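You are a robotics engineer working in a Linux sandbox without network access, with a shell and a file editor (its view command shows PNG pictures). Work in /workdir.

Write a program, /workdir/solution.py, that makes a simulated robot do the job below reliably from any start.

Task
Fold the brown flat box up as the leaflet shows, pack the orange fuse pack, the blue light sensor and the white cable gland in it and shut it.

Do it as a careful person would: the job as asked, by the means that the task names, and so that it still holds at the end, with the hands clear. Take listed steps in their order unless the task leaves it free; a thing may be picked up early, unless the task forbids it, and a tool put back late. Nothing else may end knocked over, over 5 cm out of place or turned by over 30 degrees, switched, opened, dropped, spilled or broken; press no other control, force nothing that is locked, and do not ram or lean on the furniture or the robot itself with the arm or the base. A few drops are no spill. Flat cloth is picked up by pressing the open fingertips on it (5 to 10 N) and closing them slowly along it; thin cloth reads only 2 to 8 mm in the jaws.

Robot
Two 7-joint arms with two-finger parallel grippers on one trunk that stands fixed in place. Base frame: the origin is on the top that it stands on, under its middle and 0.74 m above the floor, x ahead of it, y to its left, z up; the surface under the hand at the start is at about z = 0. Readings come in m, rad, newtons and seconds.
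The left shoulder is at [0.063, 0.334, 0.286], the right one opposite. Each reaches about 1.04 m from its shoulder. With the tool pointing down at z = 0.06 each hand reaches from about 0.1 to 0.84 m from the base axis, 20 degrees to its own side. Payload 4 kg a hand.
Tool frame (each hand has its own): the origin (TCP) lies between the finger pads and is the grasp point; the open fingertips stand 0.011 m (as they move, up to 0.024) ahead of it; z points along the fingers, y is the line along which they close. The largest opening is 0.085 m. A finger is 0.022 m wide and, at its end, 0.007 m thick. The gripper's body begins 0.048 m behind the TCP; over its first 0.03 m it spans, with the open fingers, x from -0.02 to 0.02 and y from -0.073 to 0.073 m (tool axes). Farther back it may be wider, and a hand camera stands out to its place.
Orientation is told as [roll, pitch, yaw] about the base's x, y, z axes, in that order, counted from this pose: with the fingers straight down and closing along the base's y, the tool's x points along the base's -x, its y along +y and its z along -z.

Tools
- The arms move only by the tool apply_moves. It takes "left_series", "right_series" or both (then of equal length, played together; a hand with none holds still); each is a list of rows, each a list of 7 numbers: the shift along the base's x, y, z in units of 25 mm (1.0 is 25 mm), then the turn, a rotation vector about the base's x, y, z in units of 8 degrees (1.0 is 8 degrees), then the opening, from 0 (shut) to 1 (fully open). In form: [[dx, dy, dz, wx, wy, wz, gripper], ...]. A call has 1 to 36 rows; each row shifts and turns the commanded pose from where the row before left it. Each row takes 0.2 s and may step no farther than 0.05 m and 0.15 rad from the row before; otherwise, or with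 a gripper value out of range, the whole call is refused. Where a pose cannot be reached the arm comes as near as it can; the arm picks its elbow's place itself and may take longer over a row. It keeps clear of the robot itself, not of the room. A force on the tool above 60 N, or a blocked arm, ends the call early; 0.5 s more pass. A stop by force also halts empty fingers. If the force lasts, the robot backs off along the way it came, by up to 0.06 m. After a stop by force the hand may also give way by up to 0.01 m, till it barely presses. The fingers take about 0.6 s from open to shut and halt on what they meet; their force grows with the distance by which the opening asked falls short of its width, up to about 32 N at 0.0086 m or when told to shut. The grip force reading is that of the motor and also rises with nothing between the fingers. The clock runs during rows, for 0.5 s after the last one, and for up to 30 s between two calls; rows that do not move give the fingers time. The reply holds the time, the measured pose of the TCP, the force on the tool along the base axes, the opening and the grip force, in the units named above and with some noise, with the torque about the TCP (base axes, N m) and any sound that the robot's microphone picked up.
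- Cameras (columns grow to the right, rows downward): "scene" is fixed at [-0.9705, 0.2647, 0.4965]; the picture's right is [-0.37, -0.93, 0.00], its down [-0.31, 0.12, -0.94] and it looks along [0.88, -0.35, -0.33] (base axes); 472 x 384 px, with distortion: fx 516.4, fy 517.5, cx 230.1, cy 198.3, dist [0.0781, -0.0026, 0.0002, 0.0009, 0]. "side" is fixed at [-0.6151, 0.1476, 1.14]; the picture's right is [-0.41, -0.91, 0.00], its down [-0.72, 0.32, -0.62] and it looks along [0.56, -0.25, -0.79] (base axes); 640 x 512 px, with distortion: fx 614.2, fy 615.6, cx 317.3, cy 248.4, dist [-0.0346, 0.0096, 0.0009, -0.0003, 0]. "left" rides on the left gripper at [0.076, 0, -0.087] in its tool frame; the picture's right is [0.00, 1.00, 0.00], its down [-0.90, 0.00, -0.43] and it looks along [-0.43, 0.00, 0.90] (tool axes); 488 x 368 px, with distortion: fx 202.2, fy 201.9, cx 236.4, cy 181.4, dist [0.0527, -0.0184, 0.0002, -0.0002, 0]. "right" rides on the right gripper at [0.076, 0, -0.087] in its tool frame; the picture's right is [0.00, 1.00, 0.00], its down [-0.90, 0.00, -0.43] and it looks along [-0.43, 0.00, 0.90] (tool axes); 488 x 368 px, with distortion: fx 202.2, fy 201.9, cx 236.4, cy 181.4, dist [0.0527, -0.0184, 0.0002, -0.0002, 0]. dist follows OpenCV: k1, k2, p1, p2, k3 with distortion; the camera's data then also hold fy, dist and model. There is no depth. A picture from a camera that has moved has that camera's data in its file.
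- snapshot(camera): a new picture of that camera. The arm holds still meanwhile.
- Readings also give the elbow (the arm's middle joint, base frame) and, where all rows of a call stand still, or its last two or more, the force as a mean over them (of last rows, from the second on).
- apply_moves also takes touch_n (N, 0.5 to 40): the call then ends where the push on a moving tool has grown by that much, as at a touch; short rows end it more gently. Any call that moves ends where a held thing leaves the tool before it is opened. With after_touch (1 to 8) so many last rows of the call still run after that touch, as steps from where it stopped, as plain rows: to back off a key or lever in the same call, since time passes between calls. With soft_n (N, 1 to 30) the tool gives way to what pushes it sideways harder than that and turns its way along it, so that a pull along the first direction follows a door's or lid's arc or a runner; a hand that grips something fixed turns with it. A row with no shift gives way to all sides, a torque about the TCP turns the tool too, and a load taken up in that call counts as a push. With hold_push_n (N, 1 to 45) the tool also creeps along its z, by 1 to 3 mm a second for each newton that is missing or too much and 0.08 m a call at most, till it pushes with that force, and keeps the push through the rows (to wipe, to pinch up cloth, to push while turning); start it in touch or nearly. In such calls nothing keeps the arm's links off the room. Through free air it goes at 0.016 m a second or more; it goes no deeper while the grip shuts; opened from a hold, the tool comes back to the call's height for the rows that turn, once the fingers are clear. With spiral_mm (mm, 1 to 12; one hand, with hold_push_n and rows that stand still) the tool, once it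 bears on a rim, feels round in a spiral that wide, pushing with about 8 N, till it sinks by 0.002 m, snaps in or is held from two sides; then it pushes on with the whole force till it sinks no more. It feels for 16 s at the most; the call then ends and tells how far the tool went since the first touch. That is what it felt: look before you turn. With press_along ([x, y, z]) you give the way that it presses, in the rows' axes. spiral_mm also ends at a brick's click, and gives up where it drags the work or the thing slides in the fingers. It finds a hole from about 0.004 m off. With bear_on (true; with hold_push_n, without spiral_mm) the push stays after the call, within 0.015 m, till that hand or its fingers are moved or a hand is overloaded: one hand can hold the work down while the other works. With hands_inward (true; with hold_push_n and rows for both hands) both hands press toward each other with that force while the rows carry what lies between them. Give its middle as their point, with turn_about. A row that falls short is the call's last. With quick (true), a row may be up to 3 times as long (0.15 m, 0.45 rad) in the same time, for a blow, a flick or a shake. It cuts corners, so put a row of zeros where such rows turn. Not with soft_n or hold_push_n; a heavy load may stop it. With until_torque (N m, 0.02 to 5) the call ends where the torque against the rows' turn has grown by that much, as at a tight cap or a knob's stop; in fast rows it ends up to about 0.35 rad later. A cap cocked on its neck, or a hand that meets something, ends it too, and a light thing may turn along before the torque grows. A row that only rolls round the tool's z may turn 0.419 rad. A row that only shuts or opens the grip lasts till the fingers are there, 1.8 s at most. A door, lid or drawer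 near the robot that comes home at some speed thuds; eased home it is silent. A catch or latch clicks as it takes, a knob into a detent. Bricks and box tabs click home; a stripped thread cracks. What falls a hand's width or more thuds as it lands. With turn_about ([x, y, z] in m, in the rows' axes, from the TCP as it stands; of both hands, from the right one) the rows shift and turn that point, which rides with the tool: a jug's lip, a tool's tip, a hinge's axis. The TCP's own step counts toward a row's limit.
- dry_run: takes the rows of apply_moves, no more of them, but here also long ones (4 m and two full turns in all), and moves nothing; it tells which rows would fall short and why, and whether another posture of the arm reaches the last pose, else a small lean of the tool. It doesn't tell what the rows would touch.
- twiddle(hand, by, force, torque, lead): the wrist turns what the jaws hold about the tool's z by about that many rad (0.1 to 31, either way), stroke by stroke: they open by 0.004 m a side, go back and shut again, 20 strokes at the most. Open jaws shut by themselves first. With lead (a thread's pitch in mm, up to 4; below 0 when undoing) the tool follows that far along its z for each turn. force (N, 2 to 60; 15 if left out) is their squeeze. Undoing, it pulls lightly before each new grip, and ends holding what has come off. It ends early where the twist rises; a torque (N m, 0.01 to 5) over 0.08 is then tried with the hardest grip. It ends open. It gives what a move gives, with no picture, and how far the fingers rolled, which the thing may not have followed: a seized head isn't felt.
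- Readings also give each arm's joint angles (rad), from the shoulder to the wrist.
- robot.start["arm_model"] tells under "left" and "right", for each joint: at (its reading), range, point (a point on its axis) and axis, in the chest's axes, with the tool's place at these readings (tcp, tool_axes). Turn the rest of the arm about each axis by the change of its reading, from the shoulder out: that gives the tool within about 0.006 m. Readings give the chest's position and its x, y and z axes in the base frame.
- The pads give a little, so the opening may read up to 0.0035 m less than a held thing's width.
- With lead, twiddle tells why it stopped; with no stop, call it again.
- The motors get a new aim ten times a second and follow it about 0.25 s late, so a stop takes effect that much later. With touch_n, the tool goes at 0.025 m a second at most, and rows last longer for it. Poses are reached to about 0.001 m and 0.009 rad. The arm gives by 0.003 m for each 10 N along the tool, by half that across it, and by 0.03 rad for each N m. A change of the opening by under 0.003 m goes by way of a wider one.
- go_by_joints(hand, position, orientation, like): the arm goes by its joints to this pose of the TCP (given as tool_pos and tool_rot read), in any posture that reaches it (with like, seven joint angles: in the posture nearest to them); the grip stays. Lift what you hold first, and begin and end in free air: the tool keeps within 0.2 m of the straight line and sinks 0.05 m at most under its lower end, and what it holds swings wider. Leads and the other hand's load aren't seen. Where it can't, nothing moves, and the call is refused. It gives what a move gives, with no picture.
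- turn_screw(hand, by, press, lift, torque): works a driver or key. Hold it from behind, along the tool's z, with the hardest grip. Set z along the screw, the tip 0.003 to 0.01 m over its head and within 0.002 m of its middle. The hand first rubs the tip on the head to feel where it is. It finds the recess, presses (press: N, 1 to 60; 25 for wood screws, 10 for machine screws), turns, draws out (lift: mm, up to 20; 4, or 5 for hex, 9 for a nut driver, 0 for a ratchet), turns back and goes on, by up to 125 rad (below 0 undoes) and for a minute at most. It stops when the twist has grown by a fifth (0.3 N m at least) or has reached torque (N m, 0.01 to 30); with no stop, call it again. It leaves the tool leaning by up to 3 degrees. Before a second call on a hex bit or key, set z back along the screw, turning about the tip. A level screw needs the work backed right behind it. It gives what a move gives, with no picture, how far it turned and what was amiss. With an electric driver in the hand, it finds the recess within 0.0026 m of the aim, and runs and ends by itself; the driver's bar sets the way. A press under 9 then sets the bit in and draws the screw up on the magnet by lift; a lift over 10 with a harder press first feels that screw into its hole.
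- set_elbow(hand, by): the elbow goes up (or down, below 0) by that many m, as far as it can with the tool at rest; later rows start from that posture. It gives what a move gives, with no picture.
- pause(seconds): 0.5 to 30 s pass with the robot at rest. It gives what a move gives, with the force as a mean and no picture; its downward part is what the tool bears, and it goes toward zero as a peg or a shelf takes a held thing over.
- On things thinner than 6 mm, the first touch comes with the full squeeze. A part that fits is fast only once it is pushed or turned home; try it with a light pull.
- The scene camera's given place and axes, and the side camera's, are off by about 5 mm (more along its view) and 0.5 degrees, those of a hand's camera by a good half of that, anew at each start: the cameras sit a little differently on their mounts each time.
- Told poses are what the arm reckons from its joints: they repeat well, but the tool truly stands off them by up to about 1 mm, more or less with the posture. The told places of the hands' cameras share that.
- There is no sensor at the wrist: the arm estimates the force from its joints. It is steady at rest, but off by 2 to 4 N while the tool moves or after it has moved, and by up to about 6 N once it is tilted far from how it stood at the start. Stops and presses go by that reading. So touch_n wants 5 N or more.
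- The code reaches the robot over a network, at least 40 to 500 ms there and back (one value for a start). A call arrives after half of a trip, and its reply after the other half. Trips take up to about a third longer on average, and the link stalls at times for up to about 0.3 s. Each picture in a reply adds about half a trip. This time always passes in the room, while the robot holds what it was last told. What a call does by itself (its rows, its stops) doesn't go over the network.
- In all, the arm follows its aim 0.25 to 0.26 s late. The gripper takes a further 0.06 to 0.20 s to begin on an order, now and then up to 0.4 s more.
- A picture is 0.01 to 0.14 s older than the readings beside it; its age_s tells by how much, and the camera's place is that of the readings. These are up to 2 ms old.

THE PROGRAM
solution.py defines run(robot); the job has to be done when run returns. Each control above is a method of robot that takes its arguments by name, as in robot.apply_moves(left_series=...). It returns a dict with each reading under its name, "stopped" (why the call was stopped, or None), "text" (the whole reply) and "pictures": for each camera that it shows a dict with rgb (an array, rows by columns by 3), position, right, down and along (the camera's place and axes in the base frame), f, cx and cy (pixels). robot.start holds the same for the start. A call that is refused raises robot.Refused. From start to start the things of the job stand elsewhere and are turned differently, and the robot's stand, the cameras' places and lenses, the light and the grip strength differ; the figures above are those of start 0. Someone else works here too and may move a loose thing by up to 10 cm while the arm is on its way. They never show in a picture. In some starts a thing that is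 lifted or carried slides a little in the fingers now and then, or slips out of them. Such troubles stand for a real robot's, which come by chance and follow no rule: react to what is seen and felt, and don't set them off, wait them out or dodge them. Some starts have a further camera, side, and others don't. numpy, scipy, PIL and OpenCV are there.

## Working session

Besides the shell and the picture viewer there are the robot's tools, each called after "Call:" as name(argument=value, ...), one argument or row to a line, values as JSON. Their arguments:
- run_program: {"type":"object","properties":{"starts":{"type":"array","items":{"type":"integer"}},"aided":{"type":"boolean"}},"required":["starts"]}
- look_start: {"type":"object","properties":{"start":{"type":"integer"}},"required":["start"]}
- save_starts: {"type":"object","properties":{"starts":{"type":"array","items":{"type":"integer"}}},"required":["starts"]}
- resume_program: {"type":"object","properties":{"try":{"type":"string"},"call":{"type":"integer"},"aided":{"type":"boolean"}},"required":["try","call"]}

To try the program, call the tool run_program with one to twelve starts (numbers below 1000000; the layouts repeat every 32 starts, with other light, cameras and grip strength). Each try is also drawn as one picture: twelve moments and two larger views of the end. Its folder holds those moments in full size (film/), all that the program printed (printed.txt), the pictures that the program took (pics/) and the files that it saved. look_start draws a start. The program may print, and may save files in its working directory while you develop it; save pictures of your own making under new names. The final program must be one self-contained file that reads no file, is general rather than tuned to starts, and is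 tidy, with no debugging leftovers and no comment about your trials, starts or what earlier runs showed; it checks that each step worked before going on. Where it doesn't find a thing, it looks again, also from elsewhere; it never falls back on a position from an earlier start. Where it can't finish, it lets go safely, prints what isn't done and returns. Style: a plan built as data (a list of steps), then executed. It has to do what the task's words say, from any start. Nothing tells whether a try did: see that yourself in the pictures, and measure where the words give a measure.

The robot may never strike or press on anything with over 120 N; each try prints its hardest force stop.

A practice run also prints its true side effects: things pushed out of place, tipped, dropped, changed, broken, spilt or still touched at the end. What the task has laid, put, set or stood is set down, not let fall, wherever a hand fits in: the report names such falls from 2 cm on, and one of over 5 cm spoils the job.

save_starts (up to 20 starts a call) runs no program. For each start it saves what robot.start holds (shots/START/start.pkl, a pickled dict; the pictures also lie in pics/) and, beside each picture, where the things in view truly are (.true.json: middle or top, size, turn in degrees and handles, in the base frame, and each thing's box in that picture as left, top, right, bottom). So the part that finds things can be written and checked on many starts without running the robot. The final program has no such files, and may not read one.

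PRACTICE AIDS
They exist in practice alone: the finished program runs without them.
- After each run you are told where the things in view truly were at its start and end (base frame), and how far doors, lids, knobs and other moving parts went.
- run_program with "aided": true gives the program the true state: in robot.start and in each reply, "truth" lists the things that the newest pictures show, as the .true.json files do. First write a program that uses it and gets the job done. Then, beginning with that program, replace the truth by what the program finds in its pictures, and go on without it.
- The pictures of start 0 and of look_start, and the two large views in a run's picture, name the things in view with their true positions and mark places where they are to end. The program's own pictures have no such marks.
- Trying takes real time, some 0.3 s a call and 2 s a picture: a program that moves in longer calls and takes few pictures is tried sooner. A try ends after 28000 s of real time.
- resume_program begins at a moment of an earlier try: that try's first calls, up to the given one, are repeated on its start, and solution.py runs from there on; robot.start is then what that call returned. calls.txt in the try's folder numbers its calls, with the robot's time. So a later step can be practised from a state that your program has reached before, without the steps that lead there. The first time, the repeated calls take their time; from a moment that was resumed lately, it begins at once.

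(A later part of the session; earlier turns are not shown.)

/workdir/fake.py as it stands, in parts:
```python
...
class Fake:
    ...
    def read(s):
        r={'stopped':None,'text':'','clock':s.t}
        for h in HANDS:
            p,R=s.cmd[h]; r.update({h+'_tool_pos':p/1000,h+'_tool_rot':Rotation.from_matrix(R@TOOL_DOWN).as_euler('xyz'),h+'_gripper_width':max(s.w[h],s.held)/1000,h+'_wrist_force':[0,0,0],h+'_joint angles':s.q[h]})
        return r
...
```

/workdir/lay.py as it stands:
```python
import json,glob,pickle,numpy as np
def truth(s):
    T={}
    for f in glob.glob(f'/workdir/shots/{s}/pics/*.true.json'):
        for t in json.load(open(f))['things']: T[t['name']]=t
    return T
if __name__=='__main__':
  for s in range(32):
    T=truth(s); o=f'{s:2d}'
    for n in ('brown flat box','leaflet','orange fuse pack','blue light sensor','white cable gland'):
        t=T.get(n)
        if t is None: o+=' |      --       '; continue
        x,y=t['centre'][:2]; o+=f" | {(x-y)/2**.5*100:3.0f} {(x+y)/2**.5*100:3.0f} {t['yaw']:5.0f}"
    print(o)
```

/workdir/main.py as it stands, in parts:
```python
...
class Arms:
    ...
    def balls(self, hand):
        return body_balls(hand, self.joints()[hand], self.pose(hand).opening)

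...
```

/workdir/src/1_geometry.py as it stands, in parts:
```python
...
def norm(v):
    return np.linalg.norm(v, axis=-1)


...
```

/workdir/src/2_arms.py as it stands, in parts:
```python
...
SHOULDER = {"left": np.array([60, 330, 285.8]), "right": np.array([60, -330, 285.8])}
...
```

```bash
cd /workdir && grep -h "REFUSED" runs/*/log.txt | cut -c1-700; grep -n "linspace(0.[0-9]*, 1, 4)" runs/050_start1/main_copy.py; grep -n "own" runs/050_start1/main_copy.py | head
```

```text
   #8 go_by_joints REFUSED it found no way there; nothing moved
   #8 go_by_joints REFUSED it found no way there; nothing moved
352:    upper = SHOULDER[hand] + (elbow - SHOULDER[hand])[..., None, :] * np.linspace(0.4, 1, 4)[:, None]
353:    fore = elbow[..., None, :] + (wrist - elbow)[..., None, :] * np.linspace(0.25, 1, 4)[:, None]
279:    """Tool axes with the fingers straight down and the camera on the given side."""
385:        self.told = 1000 * np.array(picture["position"]), np.array([picture[k] for k in ("right", "down", "along")])
395:        brown = np.clip((self.warmth - 0.24) / 0.1, -1, 1) * ((self.warmth < 0.95) & (soft[..., 0] > 24))
396:        self.card = self.brown = np.where(self.robot, 0, brown).astype(np.float32)
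457:        """The drawings on the leaflet are as brown as the box."""
461:        self.card = np.where(self.leaflet, np.minimum(self.brown, 0), self.brown)
475:    """The place of the flat blank, by matching its shape with the brown that lies on the bench."""
479:    brown = sum(view.read(view.card, view.project(ground)) for view in views).clip(-1, 1)
488:        _, value, _, (j, i) = cv2.minMaxLoc(cv2.filter2D(brown, -1, turned, borderType=cv2.BORDER_CONSTANT))
589:    known = (np.abs(profile) > 0).mean(1) > 0.9
```

```bash
cd /workdir && sed -n 1,14p runs/050_start1/log.txt | cut -c1-400; sed -n 1,14p runs/050_start7/log.txt | cut -c1-400; grep -n "def ease" -A8 runs/050_start1/main_copy.py; cat runs/050_start1/calls.txt | cut -c1-400 | head -12
```

```text
  leaflet err [-3.   2.  -0.6] bench err [-0.3 -1.3  0.4]
  bring ease 1.00 box [ 437. -140.   44.] [('l', 57, 0.22, 'z', [0.0, 0.0, -1.0], 'x', [-1.0, 0.0, 0.0])]
   #1 t2 apply  l[380.2 184.9 211.9] w0 F[ 0. -0. -0.] r[ 105.4 -179.8  298.9] w0 F[-1.  1. -2.] X=217 Y=-406 yaw=42
   #2 t4 go_by  r[  99.4 -165.9  352. ] w0 F[-2. -2. -1.]
   #3 t6 go_by  l[117.9 160.2 319. ] w0 F[-0.  1. -1.]
   #4 t6 snaps left
  bring ease 1.00 box [ 437. -140.   44.] [('l', 5, 0.25, 'z', [0.0, 0.0, -1.0], 'x', [1.0, 0.0, 0.0])]
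   #5 t16 go_by  l[ 95.9 181.4 318.8] w0 F[-0.  0.  0.]
   #6 t16 snaps left
  bring ease 1.00 box [ 437. -140.   44.] [('r', 49, 0.12, 'z', [0.0, 0.0, -1.0], 'x', [-0.9, 0.5, 0.0])]
   #7 t18 go_by  l[191.2 114.2 314.5] w0 F[-1. -0. -0.]
   #8 go_by_joints REFUSED it found no way there; nothing moved
>> TROUBLE the robot refused: it found no way there; nothing moved
== end 0 call 8 t18 wall 22
  leaflet err [-0.5 15.5 -0.7] bench err [-4.7  5.2 -0.2]
  bring ease 1.00 box [ 441. -102.   60.] [('l', 57, 0.22, 'z', [0.0, 0.0, -1.0], 'x', [-1.0, 0.0, 0.0])]
   #1 t3 apply  l[437.6 -84.7 274.3] w0 F[-0.  1. -1.] r[-108.7 -281.2  235.4] w0 F[-0. -0.  0.] X=243 Y=-381 yaw=59
   #2 t5 go_by  l[468.5 -64.  341.2] w0 F[ 1.  1. -1.]
   #3 t8 go_by  l[150.5 116.4 319. ] w0 F[ 0. -0.  0.]
   #4 t8 snaps left
  bring ease 1.00 box [ 441. -102.   60.] [('l', 5, 0.25, 'z', [0.0, 0.0, -1.0], 'x', [1.0, 0.0, 0.0])]
   #5 t19 go_by  l[135.2 142.8 319.1] w0 F[ 1.  0. -1.]
   #6 t19 snaps left
  bring ease 1.00 box [ 441. -102.   60.] [('r', 58, 0.1, 'z', [0.0, 0.0, -1.0], 'x', [-1.0, 0.0, 0.0])]
   #7 t23 go_by  r[  26.2 -167.4  313. ] w0 F[ 0. -1.  2.]
   #8 go_by_joints REFUSED it found no way there; nothing moved
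>> TROUBLE the robot refused: it found no way there; nothing moved
== end 0 call 8 t23 wall 26
800:    def ease(self, hand, q, opening):
801-        """How far postures are from all limits and obstacles: 0 at one, 1 or more when well clear."""
802-        balls = body_balls(hand, q, opening)
803-        own = norm(balls.centres[..., :-10, None, :] - balls.centres[..., None, -8:-5, :]) - balls.radii[:-10, None]
804-        return np.minimum.reduce([
805-            (np.minimum(q - JOINT_LOW, JOINT_HIGH - q).min(-1) - 0.05) / 0.25, (q[..., 3] - 0.3) / 0.5,
806-            (np.abs(q[..., 5]) - 0.1) / 0.25, self.gap(balls) / 35, (own.min((-1, -2)) - 60) / 35])
807-
808-    def rough_ease(self, role, hand, places):
1 2.5 s apply_moves
2 3.9 s go_by_joints
3 6.3 s go_by_joints
4 6.3 s snapshot
5 16.3 s go_by_joints
6 16.4 s snapshot
7 17.9 s go_by_joints
```

```bash
cd /workdir && python - <<'E'
import re
p='src/2_arms.py'; s=open(p).read()
s=s.replace("np.linspace(0.25, 1, 4)[:, None]\n    fore","np.linspace(0.4, 1, 4)[:, None]\n    fore"); open(p,'w').write(s)
p='src/4_planner.py'; s=open(p).read()
s=s.replace("""        own = norm(balls.centres[..., :-10, None, :] - balls.centres[..., None, -8:-5, :]) - balls.radii[:-10, None]
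""","""        upper = SHOULDER[hand] + (balls.centres[..., -5:-4, :] - SHOULDER[hand]) * np.linspace(0.15, 0.8, 3)[:, None]
        own = norm(balls.centres[..., :-10, None, :] - upper[..., None, :, :]) - balls.radii[:-10, None]
""")
open(p,'w').write(s)
E
./build && (python fake.py 0 1 2 3 4 5 6 7 > f_a.txt 2>&1 & python fake.py 8 9 13 16 20 21 22 31 > f_b.txt 2>&1 & wait); cat f_a.txt f_b.txt
```

```text
0 OK {'park': 3, 'slide': 5, 'ease': np.float64(0.49)} {'joint': 24, 'room': 29, 'arms': 1} t=760 cpu=54
1 OK {'park': 2, 'slide': 5, 'ease': np.float64(0.37)} {'joint': 14, 'room': 48, 'arms': 24} t=720 cpu=44
2 OK {'park': 2, 'slide': 4, 'ease': np.float64(0.79)} {'joint': 27, 'room': 39, 'arms': 15} t=706 cpu=39
3 OK {'park': 3, 'slide': 2, 'ease': np.float64(0.3)} {'joint': 27, 'room': 32, 'arms': 25} t=710 cpu=40
4 OK {'park': 2, 'slide': 2, 'ease': np.float64(0.69)} {'joint': 23, 'room': 40, 'arms': 9} t=683 cpu=24
5 FAIL fold the sides up {'park': 3, 'slide': 4, 'ease': 1, 'nobring': 30} {'joint': 5, 'room': 13, 'arms': 41} t=574 cpu=202
6 OK {'park': 2, 'slide': 3, 'ease': np.float64(0.33), 'nobring': 3} {'joint': 11, 'room': 28, 'arms': 16} t=764 cpu=64
7 OK {'park': 0, 'slide': 4, 'ease': np.float64(0.87)} {'joint': 27, 'room': 45, 'arms': 24} t=677 cpu=28
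8 OK {'park': 5, 'slide': 9, 'ease': np.float64(0.35), 'nobring': 26} {'joint': 6, 'room': 16, 'arms': 5} t=1315 cpu=235
9 OK {'park': 3, 'slide': 4, 'ease': np.float64(0.32)} {'joint': 21, 'room': 46, 'arms': 23} t=733 cpu=24
13 OK {'park': 5, 'slide': 5, 'ease': np.float64(0.57)} {'joint': 28, 'room': 31, 'arms': 2} t=804 cpu=45
16 OK {'park': 1, 'slide': 3, 'ease': np.float64(0.94)} {'joint': 23, 'room': -6, 'arms': 25} t=673 cpu=30
20 OK {'park': 2, 'slide': 4, 'ease': np.float64(0.35)} {'joint': 13, 'room': 34, 'arms': 15} t=710 cpu=31
21 OK {'park': 1, 'slide': 4, 'ease': np.float64(0.34)} {'joint': 11, 'room': 24, 'arms': 9} t=706 cpu=38
22 OK {'park': 1, 'slide': 4, 'ease': np.float64(0.62)} {'joint': 15, 'room': 27, 'arms': 9} t=710 cpu=36
31 OK {'park': 2, 'slide': 2, 'ease': np.float64(0.79), 'nobring': 2} {'joint': 14, 'room': 32, 'arms': 12} t=765 cpu=58
```

Call:
run_program(
  starts=[1,7,4,13,22,2,3,9],
  aided=true,
)

```text
start 1: the program ran to its end; ended at 816 s after 429 calls; force stops 0; side effects: none; picture: runs/051_start1/film.png
truly, at the start (base frame, m): brown flat box middle [0.217, -0.406, 0.002], turned 42.0 degrees; orange fuse pack middle [0.401, -0.614, 0.009], turned 144.0 degrees; brown flat box inside top [0.216, -0.404, 0.003], turned 42.0 degrees; blue light sensor middle [0.43, -0.51, 0.009], turned -157.0 degrees; white cable gland middle [0.586, -0.514, 0.01], turned -26.0 degrees; leaflet middle [0.585, -0.146, 0.133], turned -40.0 degrees; brown flat box right front ear middle [0.38, -0.404, 0.002], turned to -0.0 degrees (shut 90.0, open 0.0); brown flat box inner wall middle [0.327, -0.528, 0.002], turned to -0.0 degrees (shut 90.0, open 0.0); brown flat box wall top middle [0.308, -0.507, 0.002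], turned to -0.0 degrees (shut 90.0, open 0.0); brown flat box front wall middle [0.289, -0.486, 0.002], turned to -0.0 degrees (shut 90.0, open 0.0); brown flat box right lid wing middle [0.159, -0.173, 0.002], turned to 0.0 degrees (shut 90.0, open 0.0); brown flat box right back ear middle [0.237, -0.245, 0.002], turned to 0.0 degrees (shut 90.0, open 0.0); brown flat box right side middle [0.308, -0.324, 0.002], turned to 0.0 degrees (shut 90.0, open 0.0); brown flat box left front ear middle [0.198, -0.567, 0.002], turned to -0.0 degrees (shut 90.0, open 0.0); brown flat box left side middle [0.126, -0.487, 0.002], turned to -0.0 degrees (shut 90.0, open 0.0); brown flat box back wall middle [0.146, -0.326, 0.002], turned to -0.0 degrees (shut 90.0, open 0.0)
truly, at the end (base frame, m): brown flat box middle [0.31, -0.212, 0.002], turned 33.0 degrees; orange fuse pack middle [0.569, -0.817, 0.009], turned 144.0 degrees; brown flat box inside top [0.309, -0.211, 0.003], turned 33.0 degrees; blue light sensor middle [0.749, -0.511, 0.009], turned -156.0 degrees; white cable gland middle [0.586, -0.514, 0.01], turned -26.0 degrees; brown flat box right back ear middle [0.322, -0.102, 0.029], turned to 74.7 degrees (shut 90.0, open 0.0); brown flat box left back ear middle [0.209, -0.184, 0.029], turned to 88.4 degrees (shut 90.0, open 0.0); brown flat box right side middle [0.392, -0.159, 0.027], turned to 86.7 degrees (shut 90.0, open 0.0); brown flat box back wall middle [0.251, -0.122, 0.004], turned to 5.2 degrees (shut 90.0, open 0.0); brown flat box inner wall middle [0.359, -0.288, 0.053], turned to 89.8 degrees (shut 90.0, open 0.0); brown flat box left side middle [0.228, -0.265, 0.027], turned to 86.9 degrees (shut 90.0, open 0.0); brown flat box right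 front ear middle [0.411, -0.241, 0.029], turned to 87.4 degrees (shut 90.0, open 0.0); brown flat box wall top middle [0.372, -0.308, 0.045], turned to 28.3 degrees (shut 90.0, open 0.0); brown flat box front wall middle [0.363, -0.294, 0.022], turned to 51.3 degrees (shut 90.0, open 0.0); brown flat box left front ear middle [0.296, -0.317, 0.029], turned to 86.5 degrees (shut 90.0, open 0.0); brown flat box lid middle [0.196, -0.037, 0.012], turned to -1.1 degrees (shut 90.0, open 0.0)
truly, parts that move: brown flat box right front ear turns from 90 (shut) to 0 (open) degrees: -0 at the start, -22.2 to 148.7 on the way, 87.4 at the end; brown flat box inner wall turns from 90 (shut) to 0 (open) degrees: -0 at the start, -0 to 154.9 on the way, 89.8 at the end; brown flat box wall top turns from 90 (shut) to 0 (open) degrees: -0 at the start, -5.2 to 57.9 on the way, 28.3 at the end; brown flat box front wall turns from 90 (shut) to 0 (open) degrees: -0 at the start, -0.1 to 91.5 on the way, 51.3 at the end; brown flat box right lid wing turns from 90 (shut) to 0 (open) degrees: 0 at the start, 0 to 0.5 on the way, 0.4 at the end; brown flat box right back ear turns from 90 (shut) to 0 (open) degrees: 0 at the start, -22.5 to 147 on the way, 74.7 at the end; brown flat box right side turns from 90 (shut) to 0 (open) degrees: 0 at the start, 0 to 146.1 on the way, 86.7 at the end; brown flat box left front ear turns from 90 (shut) to 0 (open) degrees: -0 at the start, -24.3 to 146.2 on the way, 86.5 at the end
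roll the inner wall in and lock its tabs: the inner wall jams
roll the inner wall in and lock its tabs: not yet as it should be
roll the inner wall in and lock its tabs: the hand finds nothing firm to press on
roll the inner wall in and lock its tabs: not yet as it should be
roll the inner wall in and lock its tabs: not yet as it should be
roll the inner wall in and lock its tabs: the inner wall jams
roll the inner wall in and lock its tabs: not yet as it should be
roll the inner wall in and lock its tabs: not yet as it should be
GAVE UP at roll the inner wall in and lock its tabs

start 7: the program ran to its end; ended at 990 s after 417 calls; force stops 0; side effects: none; picture: runs/051_start7/film.png
truly, at the start (base frame, m): brown flat box middle [0.243, -0.381, 0.002], turned 59.0 degrees; orange fuse pack middle [0.653, -0.532, 0.009], turned -178.0 degrees; brown flat box inside top [0.241, -0.38, 0.003], turned 59.0 degrees; blue light sensor middle [0.516, -0.757, 0.009], turned -86.0 degrees; white cable gland middle [0.565, -0.518, 0.01], turned -37.0 degrees; leaflet middle [0.442, -0.132, 0.133], turned -50.0 degrees; brown flat box inner wall middle [0.384, -0.466, 0.002], turned to -0.0 degrees (shut 90.0, open 0.0); brown flat box left front ear middle [0.272, -0.541, 0.002], turned to -0.0 degrees (shut 90.0, open 0.0); brown flat box wall top middle [0.359, -0.451, 0.002], turned to -0.0 degrees (shut 90.0, open 0.0); brown flat box front wall middle [0.335, -0.437, 0.002], turned to -0.0 degrees (shut 90.0, open 0.0); brown flat box left side middle [0.18, -0.486, 0.002], turned to 0.0 degrees (shut 90.0, open 0.0); brown flat box right front ear middle [0.398, -0.332, 0.002], turned to -0.0 degrees (shut 90.0, open 0.0); brown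 flat box right side middle [0.306, -0.277, 0.002], turned to 0.0 degrees (shut 90.0, open 0.0)
truly, at the end (base frame, m): brown flat box middle [0.396, -0.528, 0.002], turned 39.0 degrees; orange fuse pack middle [0.653, -0.532, 0.009], turned -178.0 degrees; brown flat box inside top [0.395, -0.526, 0.003], turned 39.0 degrees; blue light sensor middle [0.516, -0.757, 0.009], turned -86.0 degrees; white cable gland middle [0.77, -0.413, 0.01], turned -37.0 degrees; brown flat box right back ear middle [0.399, -0.42, 0.029], turned to 82.1 degrees (shut 90.0, open 0.0); brown flat box left back ear middle [0.294, -0.51, 0.028], turned to 90.3 degrees (shut 90.0, open 0.0); brown flat box right side middle [0.472, -0.466, 0.027], turned to 86.8 degrees (shut 90.0, open 0.0); brown flat box back wall middle [0.329, -0.444, 0.002], turned to 0.0 degrees (shut 90.0, open 0.0); brown flat box left side middle [0.321, -0.589, 0.027], turned to 88.6 degrees (shut 90.0, open 0.0); brown flat box right front ear middle [0.499, -0.546, 0.029], turned to 88.1 degrees (shut 90.0, open 0.0); brown flat box left front ear middle [0.394, -0.633, 0.028], turned to 85.6 degrees (shut 90.0, open 0.0); brown flat box lid middle [0.265, -0.365, 0.002], turned to -0.0 degrees (shut 90.0, open 0.0); brown flat box front wall middle [0.463, -0.611, 0.004], turned to 5.0 degrees (shut 90.0, open 0.0); brown flat box right lid wing middle [0.35, -0.292, 0.002], turned to 0.0 degrees (shut 90.0, open 0.0); brown flat box wall top middle [0.481, -0.633, 0.006], turned to 1.8 degrees (shut 90.0, open 0.0)
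truly, parts that move: brown flat box inner wall turns from 90 (shut) to 0 (open) degrees: -0 at the start, -0 to 71.2 on the way, 25.2 at the end; brown flat box left front ear turns from 90 (shut) to 0 (open) degrees: -0 at the start, -45.5 to 147.4 on the way, 85.6 at the end; brown flat box wall top turns from 90 (shut) to 0 (open) degrees: -0 at the start, -0 to 12.2 on the way, 1.8 at the end; brown flat box front wall turns from 90 (shut) to 0 (open) degrees: -0 at the start, -0.1 to 5.2 on the way, 5 at the end; brown flat box left side turns from 90 (shut) to 0 (open) degrees: 0 at the start, 0 to 153.3 on the way, 88.6 at the end; brown flat box right front ear turns from 90 (shut) to 0 (open) degrees: -0 at the start, -27.8 to 152.2 on the way, 88.1 at the end; brown flat box right side turns from 90 (shut) to 0 (open) degrees: 0 at the start, -0.1 to 148.4 on the way, 86.8 at the end; brown flat box right back ear turns from 90 (shut) to 0 (open) degrees: 0 at the start, -28.1 to 147.2 on the way, 82.1 at the end
roll the inner wall in and lock its tabs: stopped in row 17 (right hand): the force on the tool changed by as much as was asked; the commanded pose now lies on the row's line, as far along as the tool got
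roll the inner wall in and lock its tabs: not yet as it should be
roll the inner wall in and lock its tabs: not yet as it should be
roll the inner wall in and lock its tabs: not yet as it should be
roll the inner wall in and lock its tabs: not yet as it should be
roll the inner wall in and lock its tabs: stopped in row 2 (left hand): the arm was blocked; the commanded pose is now the measured one
roll the inner wall in and lock its tabs: not yet as it should be
GAVE UP at roll the inner wall in and lock its tabs

start 4: the program ran to its end; ended at 801 s after 364 calls; force stops 1, the hardest at 76 N; side effects: kit box is still touched; kit box front is still touched; kit box roll is still touched; kit box inner is still touched; picture: runs/051_start4/film.png
truly, at the start (base frame, m): brown flat box middle [0.288, -0.399, 0.002], turned 79.0 degrees; orange fuse pack middle [0.414, -0.663, 0.009], turned 160.0 degrees; brown flat box inside top [0.287, -0.399, 0.003], turned 79.0 degrees; blue light sensor middle [0.535, -0.418, 0.009], turned 75.0 degrees; white cable gland middle [0.476, -0.554, 0.01], turned 7.0 degrees; leaflet middle [0.49, -0.08, 0.133], turned -62.0 degrees; brown flat box left front ear middle [0.37, -0.54, 0.002], turned to -0.0 degrees (shut 90.0, open 0.0); brown flat box wall top middle [0.422, -0.426, 0.002], turned to -0.0 degrees (shut 90.0, open 0.0); brown flat box front wall middle [0.394, -0.42, 0.002], turned to -0.0 degrees (shut 90.0, open 0.0); brown flat box inner wall middle [0.45, -0.432, 0.002], turned to -0.0 degrees (shut 90.0, open 0.0); brown flat box left side middle [0.264, -0.519, 0.002], turned to 0.0 degrees (shut 90.0, open 0.0); brown flat box right front ear middle [0.418, -0.301, 0.002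], turned to -0.0 degrees (shut 90.0, open 0.0); brown flat box right side middle [0.312, -0.279, 0.002], turned to 0.0 degrees (shut 90.0, open 0.0); brown flat box left back ear middle [0.16, -0.498, 0.002], turned to 0.0 degrees (shut 90.0, open 0.0); brown flat box back wall middle [0.183, -0.378, 0.002], turned to -0.0 degrees (shut 90.0, open 0.0); brown flat box right back ear middle [0.208, -0.258, 0.002], turned to 0.0 degrees (shut 90.0, open 0.0)
truly, at the end (base frame, m): brown flat box middle [0.327, -0.444, 0.171], turned 90.0 degrees; orange fuse pack middle [0.414, -0.663, 0.009], turned 160.0 degrees; brown flat box inside top [0.325, -0.444, 0.17], turned 90.0 degrees; blue light sensor middle [0.54, -0.752, 0.009], turned 103.0 degrees; white cable gland middle [0.479, -0.551, 0.01], turned 23.0 degrees; brown flat box front wall middle [0.333, -0.454, 0.278], turned to 2.3 degrees (shut 90.0, open 0.0); brown flat box inner wall middle [0.33, -0.454, 0.284], turned to 154.3 degrees (shut 90.0, open 0.0); brown flat box wall top middle [0.332, -0.456, 0.306], turned to 25.6 degrees (shut 90.0, open 0.0); brown flat box right front ear middle [0.295, -0.365, 0.262], turned to 84.4 degrees (shut 90.0, open 0.0); brown flat box left front ear middle [0.305, -0.52, 0.247], turned to 84.8 degrees (shut 90.0, open 0.0); brown flat box right side middle [0.306, -0.334, 0.182], turned to 55.3 degrees (shut 90.0, open 0.0); brown flat box left side middle [0.3, -0.542, 0.164], turned to 87.6 degrees (shut 90.0, open 0.0); brown flat box right back ear middle [0.285, -0.35, 0.102], turned to 86.3 degrees (shut 90.0, open 0.0); brown flat box left back ear middle [0.294, -0.506, 0.088], turned to 88.4 degrees (shut 90.0, open 0.0); brown flat box back wall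 middle [0.299, -0.436, 0.077], turned to 55.2 degrees (shut 90.0, open 0.0); brown flat box right lid wing middle [0.202, -0.321, 0.049], turned to 0.3 degrees (shut 90.0, open 0.0)
truly, parts that move: brown flat box left front ear turns from 90 (shut) to 0 (open) degrees: -0 at the start, -39.3 to 145.4 on the way, 84.8 at the end; brown flat box wall top turns from 90 (shut) to 0 (open) degrees: -0 at the start, -2.9 to 26.1 on the way, 25.6 at the end; brown flat box front wall turns from 90 (shut) to 0 (open) degrees: -0 at the start, -0.8 to 90.6 on the way, 2.3 at the end; brown flat box inner wall turns from 90 (shut) to 0 (open) degrees: -0 at the start, -0 to 154.5 on the way, 154.3 at the end; brown flat box left side turns from 90 (shut) to 0 (open) degrees: 0 at the start, 0 to 151.6 on the way, 87.6 at the end; brown flat box right front ear turns from 90 (shut) to 0 (open) degrees: -0 at the start, -28 to 152.1 on the way, 84.4 at the end; brown flat box right side turns from 90 (shut) to 0 (open) degrees: 0 at the start, -0.1 to 148.4 on the way, 55.3 at the end; brown flat box left back ear turns from 90 (shut) to 0 (open) degrees: 0 at the start, -39.6 to 154.3 on the way, 88.4 at the end
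moving the blue light sensor: the fingers are empty
roll the inner wall in and lock its tabs: not yet as it should be
roll the inner wall in and lock its tabs: the inner wall jams
roll the inner wall in and lock its tabs: not yet as it should be
roll the inner wall in and lock its tabs: the inner wall jams
roll the inner wall in and lock its tabs: not yet as it should be
roll the inner wall in and lock its tabs: not yet as it should be
roll the inner wall in and lock its tabs: stopped (right hand): the force on the tool passed its limit at 76 N (the readings are from after the stop); the commanded pose is now the measured one
roll the inner wall in and lock its tabs: not yet as it should be
GAVE UP at roll the inner wall in and lock its tabs

start 13: the program ran to its end; ended at 950 s after 409 calls; force stops 0; side effects: none; picture: runs/051_start13/film.png
truly, at the start (base frame, m): brown flat box middle [0.191, -0.212, 0.002], turned 44.0 degrees; orange fuse pack middle [0.329, -0.494, 0.009], turned 84.0 degrees; brown flat box inside top [0.19, -0.211, 0.003], turned 44.0 degrees; blue light sensor middle [0.245, -0.525, 0.009], turned -26.0 degrees; white cable gland middle [0.421, -0.393, 0.01], turned -33.0 degrees; leaflet middle [0.285, 0.082, 0.133], turned -38.0 degrees; brown flat box inner wall middle [0.305, -0.33, 0.002], turned to -0.0 degrees (shut 90.0, open 0.0); brown flat box right front ear middle [0.353, -0.205, 0.002], turned to -0.0 degrees (shut 90.0, open 0.0); brown flat box wall top middle [0.285, -0.31, 0.002], turned to -0.0 degrees (shut 90.0, open 0.0); brown flat box right side middle [0.279, -0.127, 0.002], turned to 0.0 degrees (shut 90.0, open 0.0); brown flat box front wall middle [0.265, -0.289, 0.002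], turned to -0.0 degrees (shut 90.0, open 0.0); brown flat box left front ear middle [0.178, -0.374, 0.002], turned to -0.0 degrees (shut 90.0, open 0.0)
truly, at the end (base frame, m): brown flat box middle [0.448, -0.327, 0.002], turned 34.0 degrees; orange fuse pack middle [0.415, -0.354, 0.012], turned 34.0 degrees; brown flat box inside top [0.447, -0.326, 0.003], turned 34.0 degrees; blue light sensor middle [0.492, -0.304, 0.012], turned 34.0 degrees; white cable gland middle [0.425, -0.297, 0.013], turned 124.0 degrees; brown flat box wall top middle [0.492, -0.392, 0.052], turned to 93.9 degrees (shut 90.0, open 0.0); brown flat box front wall middle [0.494, -0.395, 0.027], turned to 89.5 degrees (shut 90.0, open 0.0); brown flat box inner wall middle [0.49, -0.389, 0.027], turned to 85.3 degrees (shut 90.0, open 0.0); brown flat box lid middle [0.444, -0.321, 0.049], turned to 94.7 degrees (shut 90.0, open 0.0); brown flat box lid flap middle [0.487, -0.385, 0.025], turned to 84.9 degrees (shut 90.0, open 0.0); brown flat box back wall middle [0.402, -0.258, 0.027], turned to 87.7 degrees (shut 90.0, open 0.0); brown flat box right front ear middle [0.548, -0.355, 0.027], turned to 89.6 degrees (shut 90.0, open 0.0); brown flat box left front ear middle [0.436, -0.429, 0.027], turned to 89.6 degrees (shut 90.0, open 0.0); brown flat box right back ear middle [0.461, -0.224, 0.027], turned to 89.5 degrees (shut 90.0, open 0.0); brown flat box left back ear middle [0.348, -0.299, 0.027], turned to 89.5 degrees (shut 90.0, open 0.0); brown flat box right lid wing middle [0.52, -0.274, 0.03], turned to 98.4 degrees (shut 90.0, open 0.0)
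truly, parts that move: brown flat box inner wall turns from 90 (shut) to 0 (open) degrees: -0 at the start, -0 to 106.6 on the way, 85.3 at the end; brown flat box right front ear turns from 90 (shut) to 0 (open) degrees: -0 at the start, -25 to 147.8 on the way, 89.6 at the end; brown flat box wall top turns from 90 (shut) to 0 (open) degrees: -0 at the start, -0 to 118 on the way, 93.9 at the end; brown flat box right side turns from 90 (shut) to 0 (open) degrees: 0 at the start, 0 to 147.1 on the way, 89.6 at the end; brown flat box front wall turns from 90 (shut) to 0 (open) degrees: -0 at the start, -0.1 to 90.6 on the way, 89.5 at the end; brown flat box left front ear turns from 90 (shut) to 0 (open) degrees: -0 at the start, -37.4 to 147.9 on the way, 89.6 at the end; brown flat box back wall turns from 90 (shut) to 0 (open) degrees: -0 at the start, -0.4 to 90.5 on the way, 87.7 at the end; brown flat box left side turns from 90 (shut) to 0 (open) degrees: 0 at the start, 0 to 151.1 on the way, 90 at the end

start 22: the program ran to its end; ended at 1028 s after 461 calls; force stops 0; side effects: none; picture: runs/051_start22/film.png
truly, at the start (base frame, m): brown flat box middle [0.212, -0.179, 0.002], turned -179.0 degrees; orange fuse pack middle [0.196, 0.08, 0.009], turned -15.0 degrees; brown flat box inside top [0.212, -0.181, 0.003], turned -179.0 degrees; blue light sensor middle [0.245, 0.247, 0.009], turned -128.0 degrees; white cable gland middle [0.145, 0.188, 0.01], turned 135.0 degrees; brown flat box left side middle [0.334, -0.178, 0.002], turned to 0.0 degrees (shut 90.0, open 0.0); brown flat box left back ear middle [0.335, -0.284, 0.002], turned to 0.0 degrees (shut 90.0, open 0.0); brown flat box left front ear middle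 [0.333, -0.07, 0.002], turned to -0.0 degrees (shut 90.0, open 0.0); brown flat box left lid wing middle [0.326, -0.39, 0.002], turned to 0.0 degrees (shut 90.0, open 0.0); brown flat box front wall middle [0.211, -0.072, 0.002], turned to -0.0 degrees (shut 90.0, open 0.0); brown flat box back wall middle [0.213, -0.286, 0.002], turned to -0.0 degrees (shut 90.0, open 0.0); brown flat box wall top middle [0.21, -0.043, 0.002], turned to -0.0 degrees (shut 90.0, open 0.0); brown flat box inner wall middle [0.21, -0.015, 0.002], turned to -0.0 degrees (shut 90.0, open 0.0); brown flat box lid middle [0.215, -0.388, 0.002], turned to 0.0 degrees (shut 90.0, open 0.0); brown flat box right side middle [0.09, -0.181, 0.002], turned to 0.0 degrees (shut 90.0, open 0.0)
truly, at the end (base frame, m): brown flat box middle [0.13, 0.146, 0.002], turned -100.0 degrees; orange fuse pack middle [-0.245, 0.374, 0.009], turned -15.0 degrees; brown flat box inside top [0.132, 0.146, 0.003], turned -100.0 degrees; blue light sensor middle [-0.191, 0.232, 0.018], turned -132.0 degrees; white cable gland middle [-0.13, 0.318, 0.01], turned 137.0 degrees; brown flat box left back ear middle [0.219, 0.202, 0.029], turned to 90.1 degrees (shut 90.0, open 0.0); brown flat box right back ear middle [0.198, 0.064, 0.029], turned to 85.9 degrees (shut 90.0, open 0.0); brown flat box inner wall middle [0.035, 0.162, 0.063], turned to 77.5 degrees (shut 90.0, open 0.0); brown flat box right side middle [0.114, 0.049, 0.027], turned to 85.8 degrees (shut 90.0, open 0.0); brown flat box left side middle [0.146, 0.243, 0.027], turned to 86.1 degrees (shut 90.0, open 0.0); brown flat box back wall middle [0.236, 0.128, 0.002], turned to -0.0 degrees (shut 90.0, open 0.0); brown flat box left front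 ear middle [0.062, 0.228, 0.029], turned to 85.9 degrees (shut 90.0, open 0.0); brown flat box right front ear middle [0.039, 0.091, 0.029], turned to 85.5 degrees (shut 90.0, open 0.0); brown flat box wall top middle [0.017, 0.165, 0.045], turned to 12.1 degrees (shut 90.0, open 0.0); brown flat box front wall middle [0.034, 0.162, 0.022], turned to 52.1 degrees (shut 90.0, open 0.0); brown flat box lid middle [0.336, 0.112, 0.002], turned to -0.0 degrees (shut 90.0, open 0.0)
truly, parts that move: brown flat box left side turns from 90 (shut) to 0 (open) degrees: 0 at the start, 0 to 149.9 on the way, 86.1 at the end; brown flat box left back ear turns from 90 (shut) to 0 (open) degrees: 0 at the start, -33.5 to 155.2 on the way, 90.1 at the end; brown flat box left front ear turns from 90 (shut) to 0 (open) degrees: -0 at the start, -33.1 to 147.8 on the way, 85.9 at the end; brown flat box left lid wing turns from 90 (shut) to 0 (open) degrees: 0 at the start, 0 to 0 on the way, 0 at the end; brown flat box front wall turns from 90 (shut) to 0 (open) degrees: -0 at the start, -0.1 to 90.5 on the way, 52.1 at the end; brown flat box back wall turns from 90 (shut) to 0 (open) degrees: -0 at the start, -1.3 to 0.6 on the way, -0 at the end; brown flat box wall top turns from 90 (shut) to 0 (open) degrees: -0 at the start, -7.9 to 58.3 on the way, 12.1 at the end; brown flat box inner wall turns from 90 (shut) to 0 (open) degrees: -0 at the start, -0 to 131.5 on the way, 77.5 at the end
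roll the inner wall in and lock its tabs: the inner wall jams
roll the inner wall in and lock its tabs: not yet as it should be
roll the inner wall in and lock its tabs: the inner wall jams
roll the inner wall in and lock its tabs: not yet as it should be
roll the inner wall in and lock its tabs: not yet as it should be
moving the blue light sensor: stopped in row 9 (right hand): the held thing left the tool; the commanded pose is now the measured one
roll the inner wall in and lock its tabs: the inner wall jams
roll the inner wall in and lock its tabs: not yet as it should be
roll the inner wall in and lock its tabs: the inner wall jams
roll the inner wall in and lock its tabs: not yet as it should be
GAVE UP at roll the inner wall in and lock its tabs

start 2: the program ran to its end; ended at 1005 s after 510 calls; force stops 0; side effects: none; picture: runs/051_start2/film.png
truly, at the start (base frame, m): brown flat box middle [0.296, -0.373, 0.002], turned 41.0 degrees; orange fuse pack middle [0.433, -0.719, 0.009], turned 135.0 degrees; brown flat box inside top [0.295, -0.372, 0.003], turned 41.0 degrees; blue light sensor middle [0.636, -0.531, 0.009], turned -9.0 degrees; white cable gland middle [0.514, -0.445, 0.01], turned 10.0 degrees; leaflet middle [0.411, -0.049, 0.133], turned -38.0 degrees; brown flat box inner wall middle [0.403, -0.498, 0.002], turned to -0.0 degrees (shut 90.0, open 0.0); brown flat box right lid wing middle [0.243, -0.139, 0.002], turned to 0.0 degrees (shut 90.0, open 0.0); brown flat box wall top middle [0.385, -0.477, 0.002], turned to -0.0 degrees (shut 90.0, open 0.0); brown flat box right back ear middle [0.319, -0.213, 0.002], turned to 0.0 degrees (shut 90.0, open 0.0); brown flat box front wall middle [0.366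, -0.455, 0.002], turned to -0.0 degrees (shut 90.0, open 0.0); brown flat box right front ear middle [0.459, -0.376, 0.002], turned to -0.0 degrees (shut 90.0, open 0.0); brown flat box left front ear middle [0.273, -0.534, 0.002], turned to -0.0 degrees (shut 90.0, open 0.0); brown flat box right side middle [0.389, -0.294, 0.002], turned to 0.0 degrees (shut 90.0, open 0.0); brown flat box lid middle [0.16, -0.214, 0.002], turned to 0.0 degrees (shut 90.0, open 0.0); brown flat box back wall middle [0.226, -0.292, 0.002], turned to -0.0 degrees (shut 90.0, open 0.0)
truly, at the end (base frame, m): brown flat box middle [0.404, -0.52, 0.002], turned 18.0 degrees; orange fuse pack middle [0.79, -0.601, 0.009], turned 134.0 degrees; brown flat box inside top [0.403, -0.519, 0.003], turned 18.0 degrees; blue light sensor middle [0.837, -0.436, 0.009], turned -9.0 degrees; white cable gland middle [0.693, -0.29, 0.01], turned 11.0 degrees; brown flat box left back ear middle [0.314, -0.467, 0.029], turned to 90.1 degrees (shut 90.0, open 0.0); brown flat box right back ear middle [0.446, -0.422, 0.029], turned to 84.8 degrees (shut 90.0, open 0.0); brown flat box back wall middle [0.371, -0.418, 0.002], turned to 0.0 degrees (shut 90.0, open 0.0); brown flat box left side middle [0.311, -0.55, 0.027], turned to 86.7 degrees (shut 90.0, open 0.0); brown flat box right side middle [0.498, -0.49, 0.027], turned to 85.7 degrees (shut 90.0, open 0.0); brown flat box right front ear middle [0.494, -0.576, 0.029], turned to 85.9 degrees (shut 90.0, open 0.0); brown flat box left front ear middle [0.363, -0.618, 0.029], turned to 84.2 degrees (shut 90.0, open 0.0); brown flat box lid middle [0.34, -0.321, 0.002], turned to -0.0 degrees (shut 90.0, open 0.0); brown flat box front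 wall middle [0.436, -0.622, 0.004], turned to 4.7 degrees (shut 90.0, open 0.0); brown flat box wall top middle [0.445, -0.65, 0.006], turned to 2.0 degrees (shut 90.0, open 0.0); brown flat box left lid wing middle [0.233, -0.352, 0.002], turned to 0.1 degrees (shut 90.0, open 0.0)
truly, parts that move: brown flat box inner wall turns from 90 (shut) to 0 (open) degrees: -0 at the start, -0 to 75 on the way, 20.8 at the end; brown flat box right lid wing turns from 90 (shut) to 0 (open) degrees: 0 at the start, 0 to 0.1 on the way, 0.1 at the end; brown flat box wall top turns from 90 (shut) to 0 (open) degrees: -0 at the start, -0 to 14.3 on the way, 2 at the end; brown flat box right back ear turns from 90 (shut) to 0 (open) degrees: 0 at the start, -26.2 to 147.1 on the way, 84.8 at the end; brown flat box front wall turns from 90 (shut) to 0 (open) degrees: -0 at the start, -0.1 to 4.9 on the way, 4.7 at the end; brown flat box right front ear turns from 90 (shut) to 0 (open) degrees: -0 at the start, -25.9 to 148.4 on the way, 85.9 at the end; brown flat box left front ear turns from 90 (shut) to 0 (open) degrees: -0 at the start, -35.2 to 146.1 on the way, 84.2 at the end; brown flat box right side turns from 90 (shut) to 0 (open) degrees: 0 at the start, 0 to 147.4 on the way, 85.7 at the end
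crease the front wall: stopped in row 1 (left hand): the arm was blocked; the commanded pose is now the measured one
crease the front wall: not yet as it should be
moving the orange fuse pack: the fingers are empty
crease the front wall: stopped in row 3 (left hand): the arm was blocked; the commanded pose is now the measured one
crease the front wall: not yet as it should be
roll the inner wall in and lock its tabs: not yet as it should be
roll the inner wall in and lock its tabs: not yet as it should be
roll the inner wall in and lock its tabs: not yet as it should be
roll the inner wall in and lock its tabs: not yet as it should be
roll the inner wall in and lock its tabs: stopped in row 1 (left hand): the arm was blocked (hand on something outside); the commanded pose is now the measured one
roll the inner wall in and lock its tabs: not yet as it should be
GAVE UP at roll the inner wall in and lock its tabs

start 3: the program ran to its end; ended at 1103 s after 519 calls; force stops 0; side effects: none; picture: runs/051_start3/film.png
truly, at the start (base frame, m): brown flat box middle [0.32, -0.283, 0.002], turned 70.0 degrees; orange fuse pack middle [0.241, -0.525, 0.009], turned -79.0 degrees; brown flat box inside top [0.318, -0.283, 0.003], turned 70.0 degrees; blue light sensor middle [0.439, -0.61, 0.009], turned -159.0 degrees; white cable gland middle [0.485, -0.511, 0.01], turned -52.0 degrees; leaflet middle [0.451, -0.013, 0.133], turned -32.0 degrees; brown flat box right side middle [0.361, -0.168, 0.002], turned to 0.0 degrees (shut 90.0, open 0.0); brown flat box right back ear middle [0.261, -0.132, 0.002], turned to 0.0 degrees (shut 90.0, open 0.0); brown flat box right front ear middle [0.462, -0.205, 0.002], turned to -0.0 degrees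 (shut 90.0, open 0.0); brown flat box left front ear middle [0.38, -0.434, 0.002], turned to -0.0 degrees (shut 90.0, open 0.0); brown flat box right lid wing middle [0.158, -0.106, 0.002], turned to 0.0 degrees (shut 90.0, open 0.0); brown flat box back wall middle [0.219, -0.247, 0.002], turned to -0.0 degrees (shut 90.0, open 0.0); brown flat box left side middle [0.278, -0.398, 0.002], turned to 0.0 degrees (shut 90.0, open 0.0); brown flat box inner wall middle [0.475, -0.339, 0.002], turned to -0.0 degrees (shut 90.0, open 0.0); brown flat box front wall middle [0.421, -0.32, 0.002], turned to -0.0 degrees (shut 90.0, open 0.0); brown flat box wall top middle [0.448, -0.329, 0.002], turned to -0.0 degrees (shut 90.0, open 0.0)
truly, at the end (base frame, m): brown flat box middle [0.371, -0.449, 0.002], turned 0.0 degrees; orange fuse pack middle [0.801, -0.443, 0.009], turned 101.0 degrees; brown flat box inside top [0.371, -0.447, 0.003], turned 0.0 degrees; blue light sensor middle [0.715, -0.527, 0.009], turned -159.0 degrees; white cable gland middle [0.802, -0.32, 0.01], turned -53.0 degrees; brown flat box left back ear middle [0.302, -0.368, 0.028], turned to 84.1 degrees (shut 90.0, open 0.0); brown flat box right back ear middle [0.441, -0.368, 0.029], turned to 84.6 degrees (shut 90.0, open 0.0); brown flat box left side middle [0.274, -0.449, 0.027], turned to 88.1 degrees (shut 90.0, open 0.0); brown flat box back wall middle [0.371, -0.342, 0.002], turned to 0.0 degrees (shut 90.0, open 0.0); brown flat box inner wall middle [0.371, -0.545, 0.063], turned to 78.0 degrees (shut 90.0, open 0.0); brown flat box right side middle [0.469, -0.449, 0.027], turned to 86.8 degrees (shut 90.0, open 0.0); brown flat box left front ear middle [0.303, -0.529,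 0.028], turned to 85.9 degrees (shut 90.0, open 0.0); brown flat box right front ear middle [0.44, -0.529, 0.029], turned to 86.8 degrees (shut 90.0, open 0.0); brown flat box wall top middle [0.371, -0.563, 0.045], turned to 13.4 degrees (shut 90.0, open 0.0); brown flat box front wall middle [0.371, -0.546, 0.022], turned to 52.0 degrees (shut 90.0, open 0.0); brown flat box lid middle [0.371, -0.24, 0.002], turned to -0.0 degrees (shut 90.0, open 0.0)
truly, parts that move: brown flat box right side turns from 90 (shut) to 0 (open) degrees: 0 at the start, 0 to 149.2 on the way, 86.8 at the end; brown flat box right back ear turns from 90 (shut) to 0 (open) degrees: 0 at the start, -30.9 to 147.4 on the way, 84.6 at the end; brown flat box right front ear turns from 90 (shut) to 0 (open) degrees: -0 at the start, -30.5 to 148.7 on the way, 86.8 at the end; brown flat box left front ear turns from 90 (shut) to 0 (open) degrees: -0 at the start, -43.2 to 142.5 on the way, 85.9 at the end; brown flat box right lid wing turns from 90 (shut) to 0 (open) degrees: 0 at the start, 0 to 0.9 on the way, 0.6 at the end; brown flat box back wall turns from 90 (shut) to 0 (open) degrees: -0 at the start, -1.1 to 0.5 on the way, 0 at the end; brown flat box left side turns from 90 (shut) to 0 (open) degrees: 0 at the start, 0 to 152.7 on the way, 88.1 at the end; brown flat box inner wall turns from 90 (shut) to 0 (open) degrees: -0 at the start, -0 to 133.8 on the way, 78 at the end
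crease the front wall: stopped in row 2 (left hand): the arm was blocked; the commanded pose is now the measured one
crease the front wall: not yet as it should be
crease the front wall: stopped in row 1 (left hand): the arm was blocked; the commanded pose is now the measured one
crease the front wall: not yet as it should be
crease the front wall: stopped in row 3 (left hand): the arm was blocked; the commanded pose is now the measured one
crease the front wall: not yet as it should be
roll the inner wall in and lock its tabs: the inner wall jams
roll the inner wall in and lock its tabs: not yet as it should be
roll the inner wall in and lock its tabs: not yet as it should be
roll the inner wall in and lock its tabs: not yet as it should be
roll the inner wall in and lock its tabs: stopped in row 1 (left hand): the arm was blocked; the commanded pose is now the measured one
roll the inner wall in and lock its tabs: not yet as it should be
roll the inner wall in and lock its tabs: the inner wall jams
roll the inner wall in and lock its tabs: not yet as it should be
GAVE UP at roll the inner wall in and lock its tabs

start 9: the program ran to its end; ended at 1041 s after 446 calls; force stops 0; side effects: none; picture: runs/051_start9/film.png
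truly, at the start (base frame, m): brown flat box middle [0.224, -0.262, 0.002], turned 44.0 degrees; orange fuse pack middle [0.3, -0.574, 0.009], turned -123.0 degrees; brown flat box inside top [0.222, -0.261, 0.003], turned 44.0 degrees; blue light sensor middle [0.399, -0.545, 0.009], turned -99.0 degrees; white cable gland middle [0.399, -0.397, 0.01], turned -42.0 degrees; leaflet middle [0.395, -0.026, 0.133], turned -54.0 degrees; brown flat box right side middle [0.312, -0.178, 0.002], turned to 0.0 degrees (shut 90.0, open 0.0); brown flat box right front ear middle [0.386, -0.255, 0.002], turned to -0.0 degrees (shut 90.0, open 0.0); brown flat box inner wall middle [0.337, -0.381, 0.002], turned to -0.0 degrees (shut 90.0, open 0.0); brown flat box right back ear middle [0.238, -0.101, 0.002], turned to 0.0 degrees (shut 90.0, open 0.0); brown flat box wall top middle [0.318, -0.36, 0.002], turned to -0.0 degrees (shut 90.0, open 0.0); brown flat box front wall middle [0.298, -0.34, 0.002], turned to -0.0 degrees (shut 90.0, open 0.0); brown flat box left front ear middle [0.21, -0.424, 0.002], turned to -0.0 degrees (shut 90.0, open 0.0); brown flat box right lid wing middle [0.158, -0.031, 0.002], turned to 0.0 degrees (shut 90.0, open 0.0)
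truly, at the end (base frame, m): brown flat box middle [0.371, -0.368, 0.002], turned 48.0 degrees; orange fuse pack middle [0.344, -0.401, 0.012], turned -133.0 degrees; brown flat box inside top [0.37, -0.367, 0.003], turned 48.0 degrees; blue light sensor middle [0.395, -0.343, 0.012], turned -132.0 degrees; white cable gland middle [0.339, -0.34, 0.013], turned -43.0 degrees; brown flat box wall top middle [0.429, -0.421, 0.052], turned to 93.4 degrees (shut 90.0, open 0.0); brown flat box front wall middle [0.431, -0.423, 0.027], turned to 89.5 degrees (shut 90.0, open 0.0); brown flat box inner wall middle [0.426, -0.419, 0.027], turned to 85.8 degrees (shut 90.0, open 0.0); brown flat box lid middle [0.366, -0.363, 0.049], turned to 94.7 degrees (shut 90.0, open 0.0); brown flat box lid flap middle [0.423, -0.416, 0.025], turned to 85.0 degrees (shut 90.0, open 0.0); brown flat box back wall middle [0.31, -0.312, 0.027], turned to 87.7 degrees (shut 90.0, open 0.0); brown flat box right front ear middle [0.474, -0.371, 0.027], turned to 89.6 degrees (shut 90.0, open 0.0); brown flat box left front ear middle [0.383, -0.471, 0.027], turned to 89.6 degrees (shut 90.0, open 0.0); brown flat box right back ear middle [0.359, -0.265, 0.027], turned to 89.5 degrees (shut 90.0, open 0.0); brown flat box left lid wing middle [0.308, -0.431, 0.03], turned to 98.3 degrees (shut 90.0, open 0.0); brown flat box right lid wing middle [0.428, -0.299, 0.03], turned to 97.8 degrees (shut 90.0, open 0.0)
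truly, parts that move: brown flat box right side turns from 90 (shut) to 0 (open) degrees: 0 at the start, 0 to 145.5 on the way, 89.6 at the end; brown flat box right front ear turns from 90 (shut) to 0 (open) degrees: -0 at the start, -20.6 to 149.6 on the way, 89.6 at the end; brown flat box inner wall turns from 90 (shut) to 0 (open) degrees: -0 at the start, -0 to 108.4 on the way, 85.8 at the end; brown flat box right back ear turns from 90 (shut) to 0 (open) degrees: 0 at the start, -20.9 to 144 on the way, 89.5 at the end; brown flat box wall top turns from 90 (shut) to 0 (open) degrees: -0 at the start, -0 to 115.7 on the way, 93.4 at the end; brown flat box front wall turns from 90 (shut) to 0 (open) degrees: -0 at the start, -0.1 to 90.8 on the way, 89.5 at the end; brown flat box left front ear turns from 90 (shut) to 0 (open) degrees: -0 at the start, -30.3 to 149.9 on the way, 89.6 at the end; brown flat box right lid wing turns from 90 (shut) to 0 (open) degrees: 0 at the start, 0 to 166.9 on the way, 97.8 at the end
```

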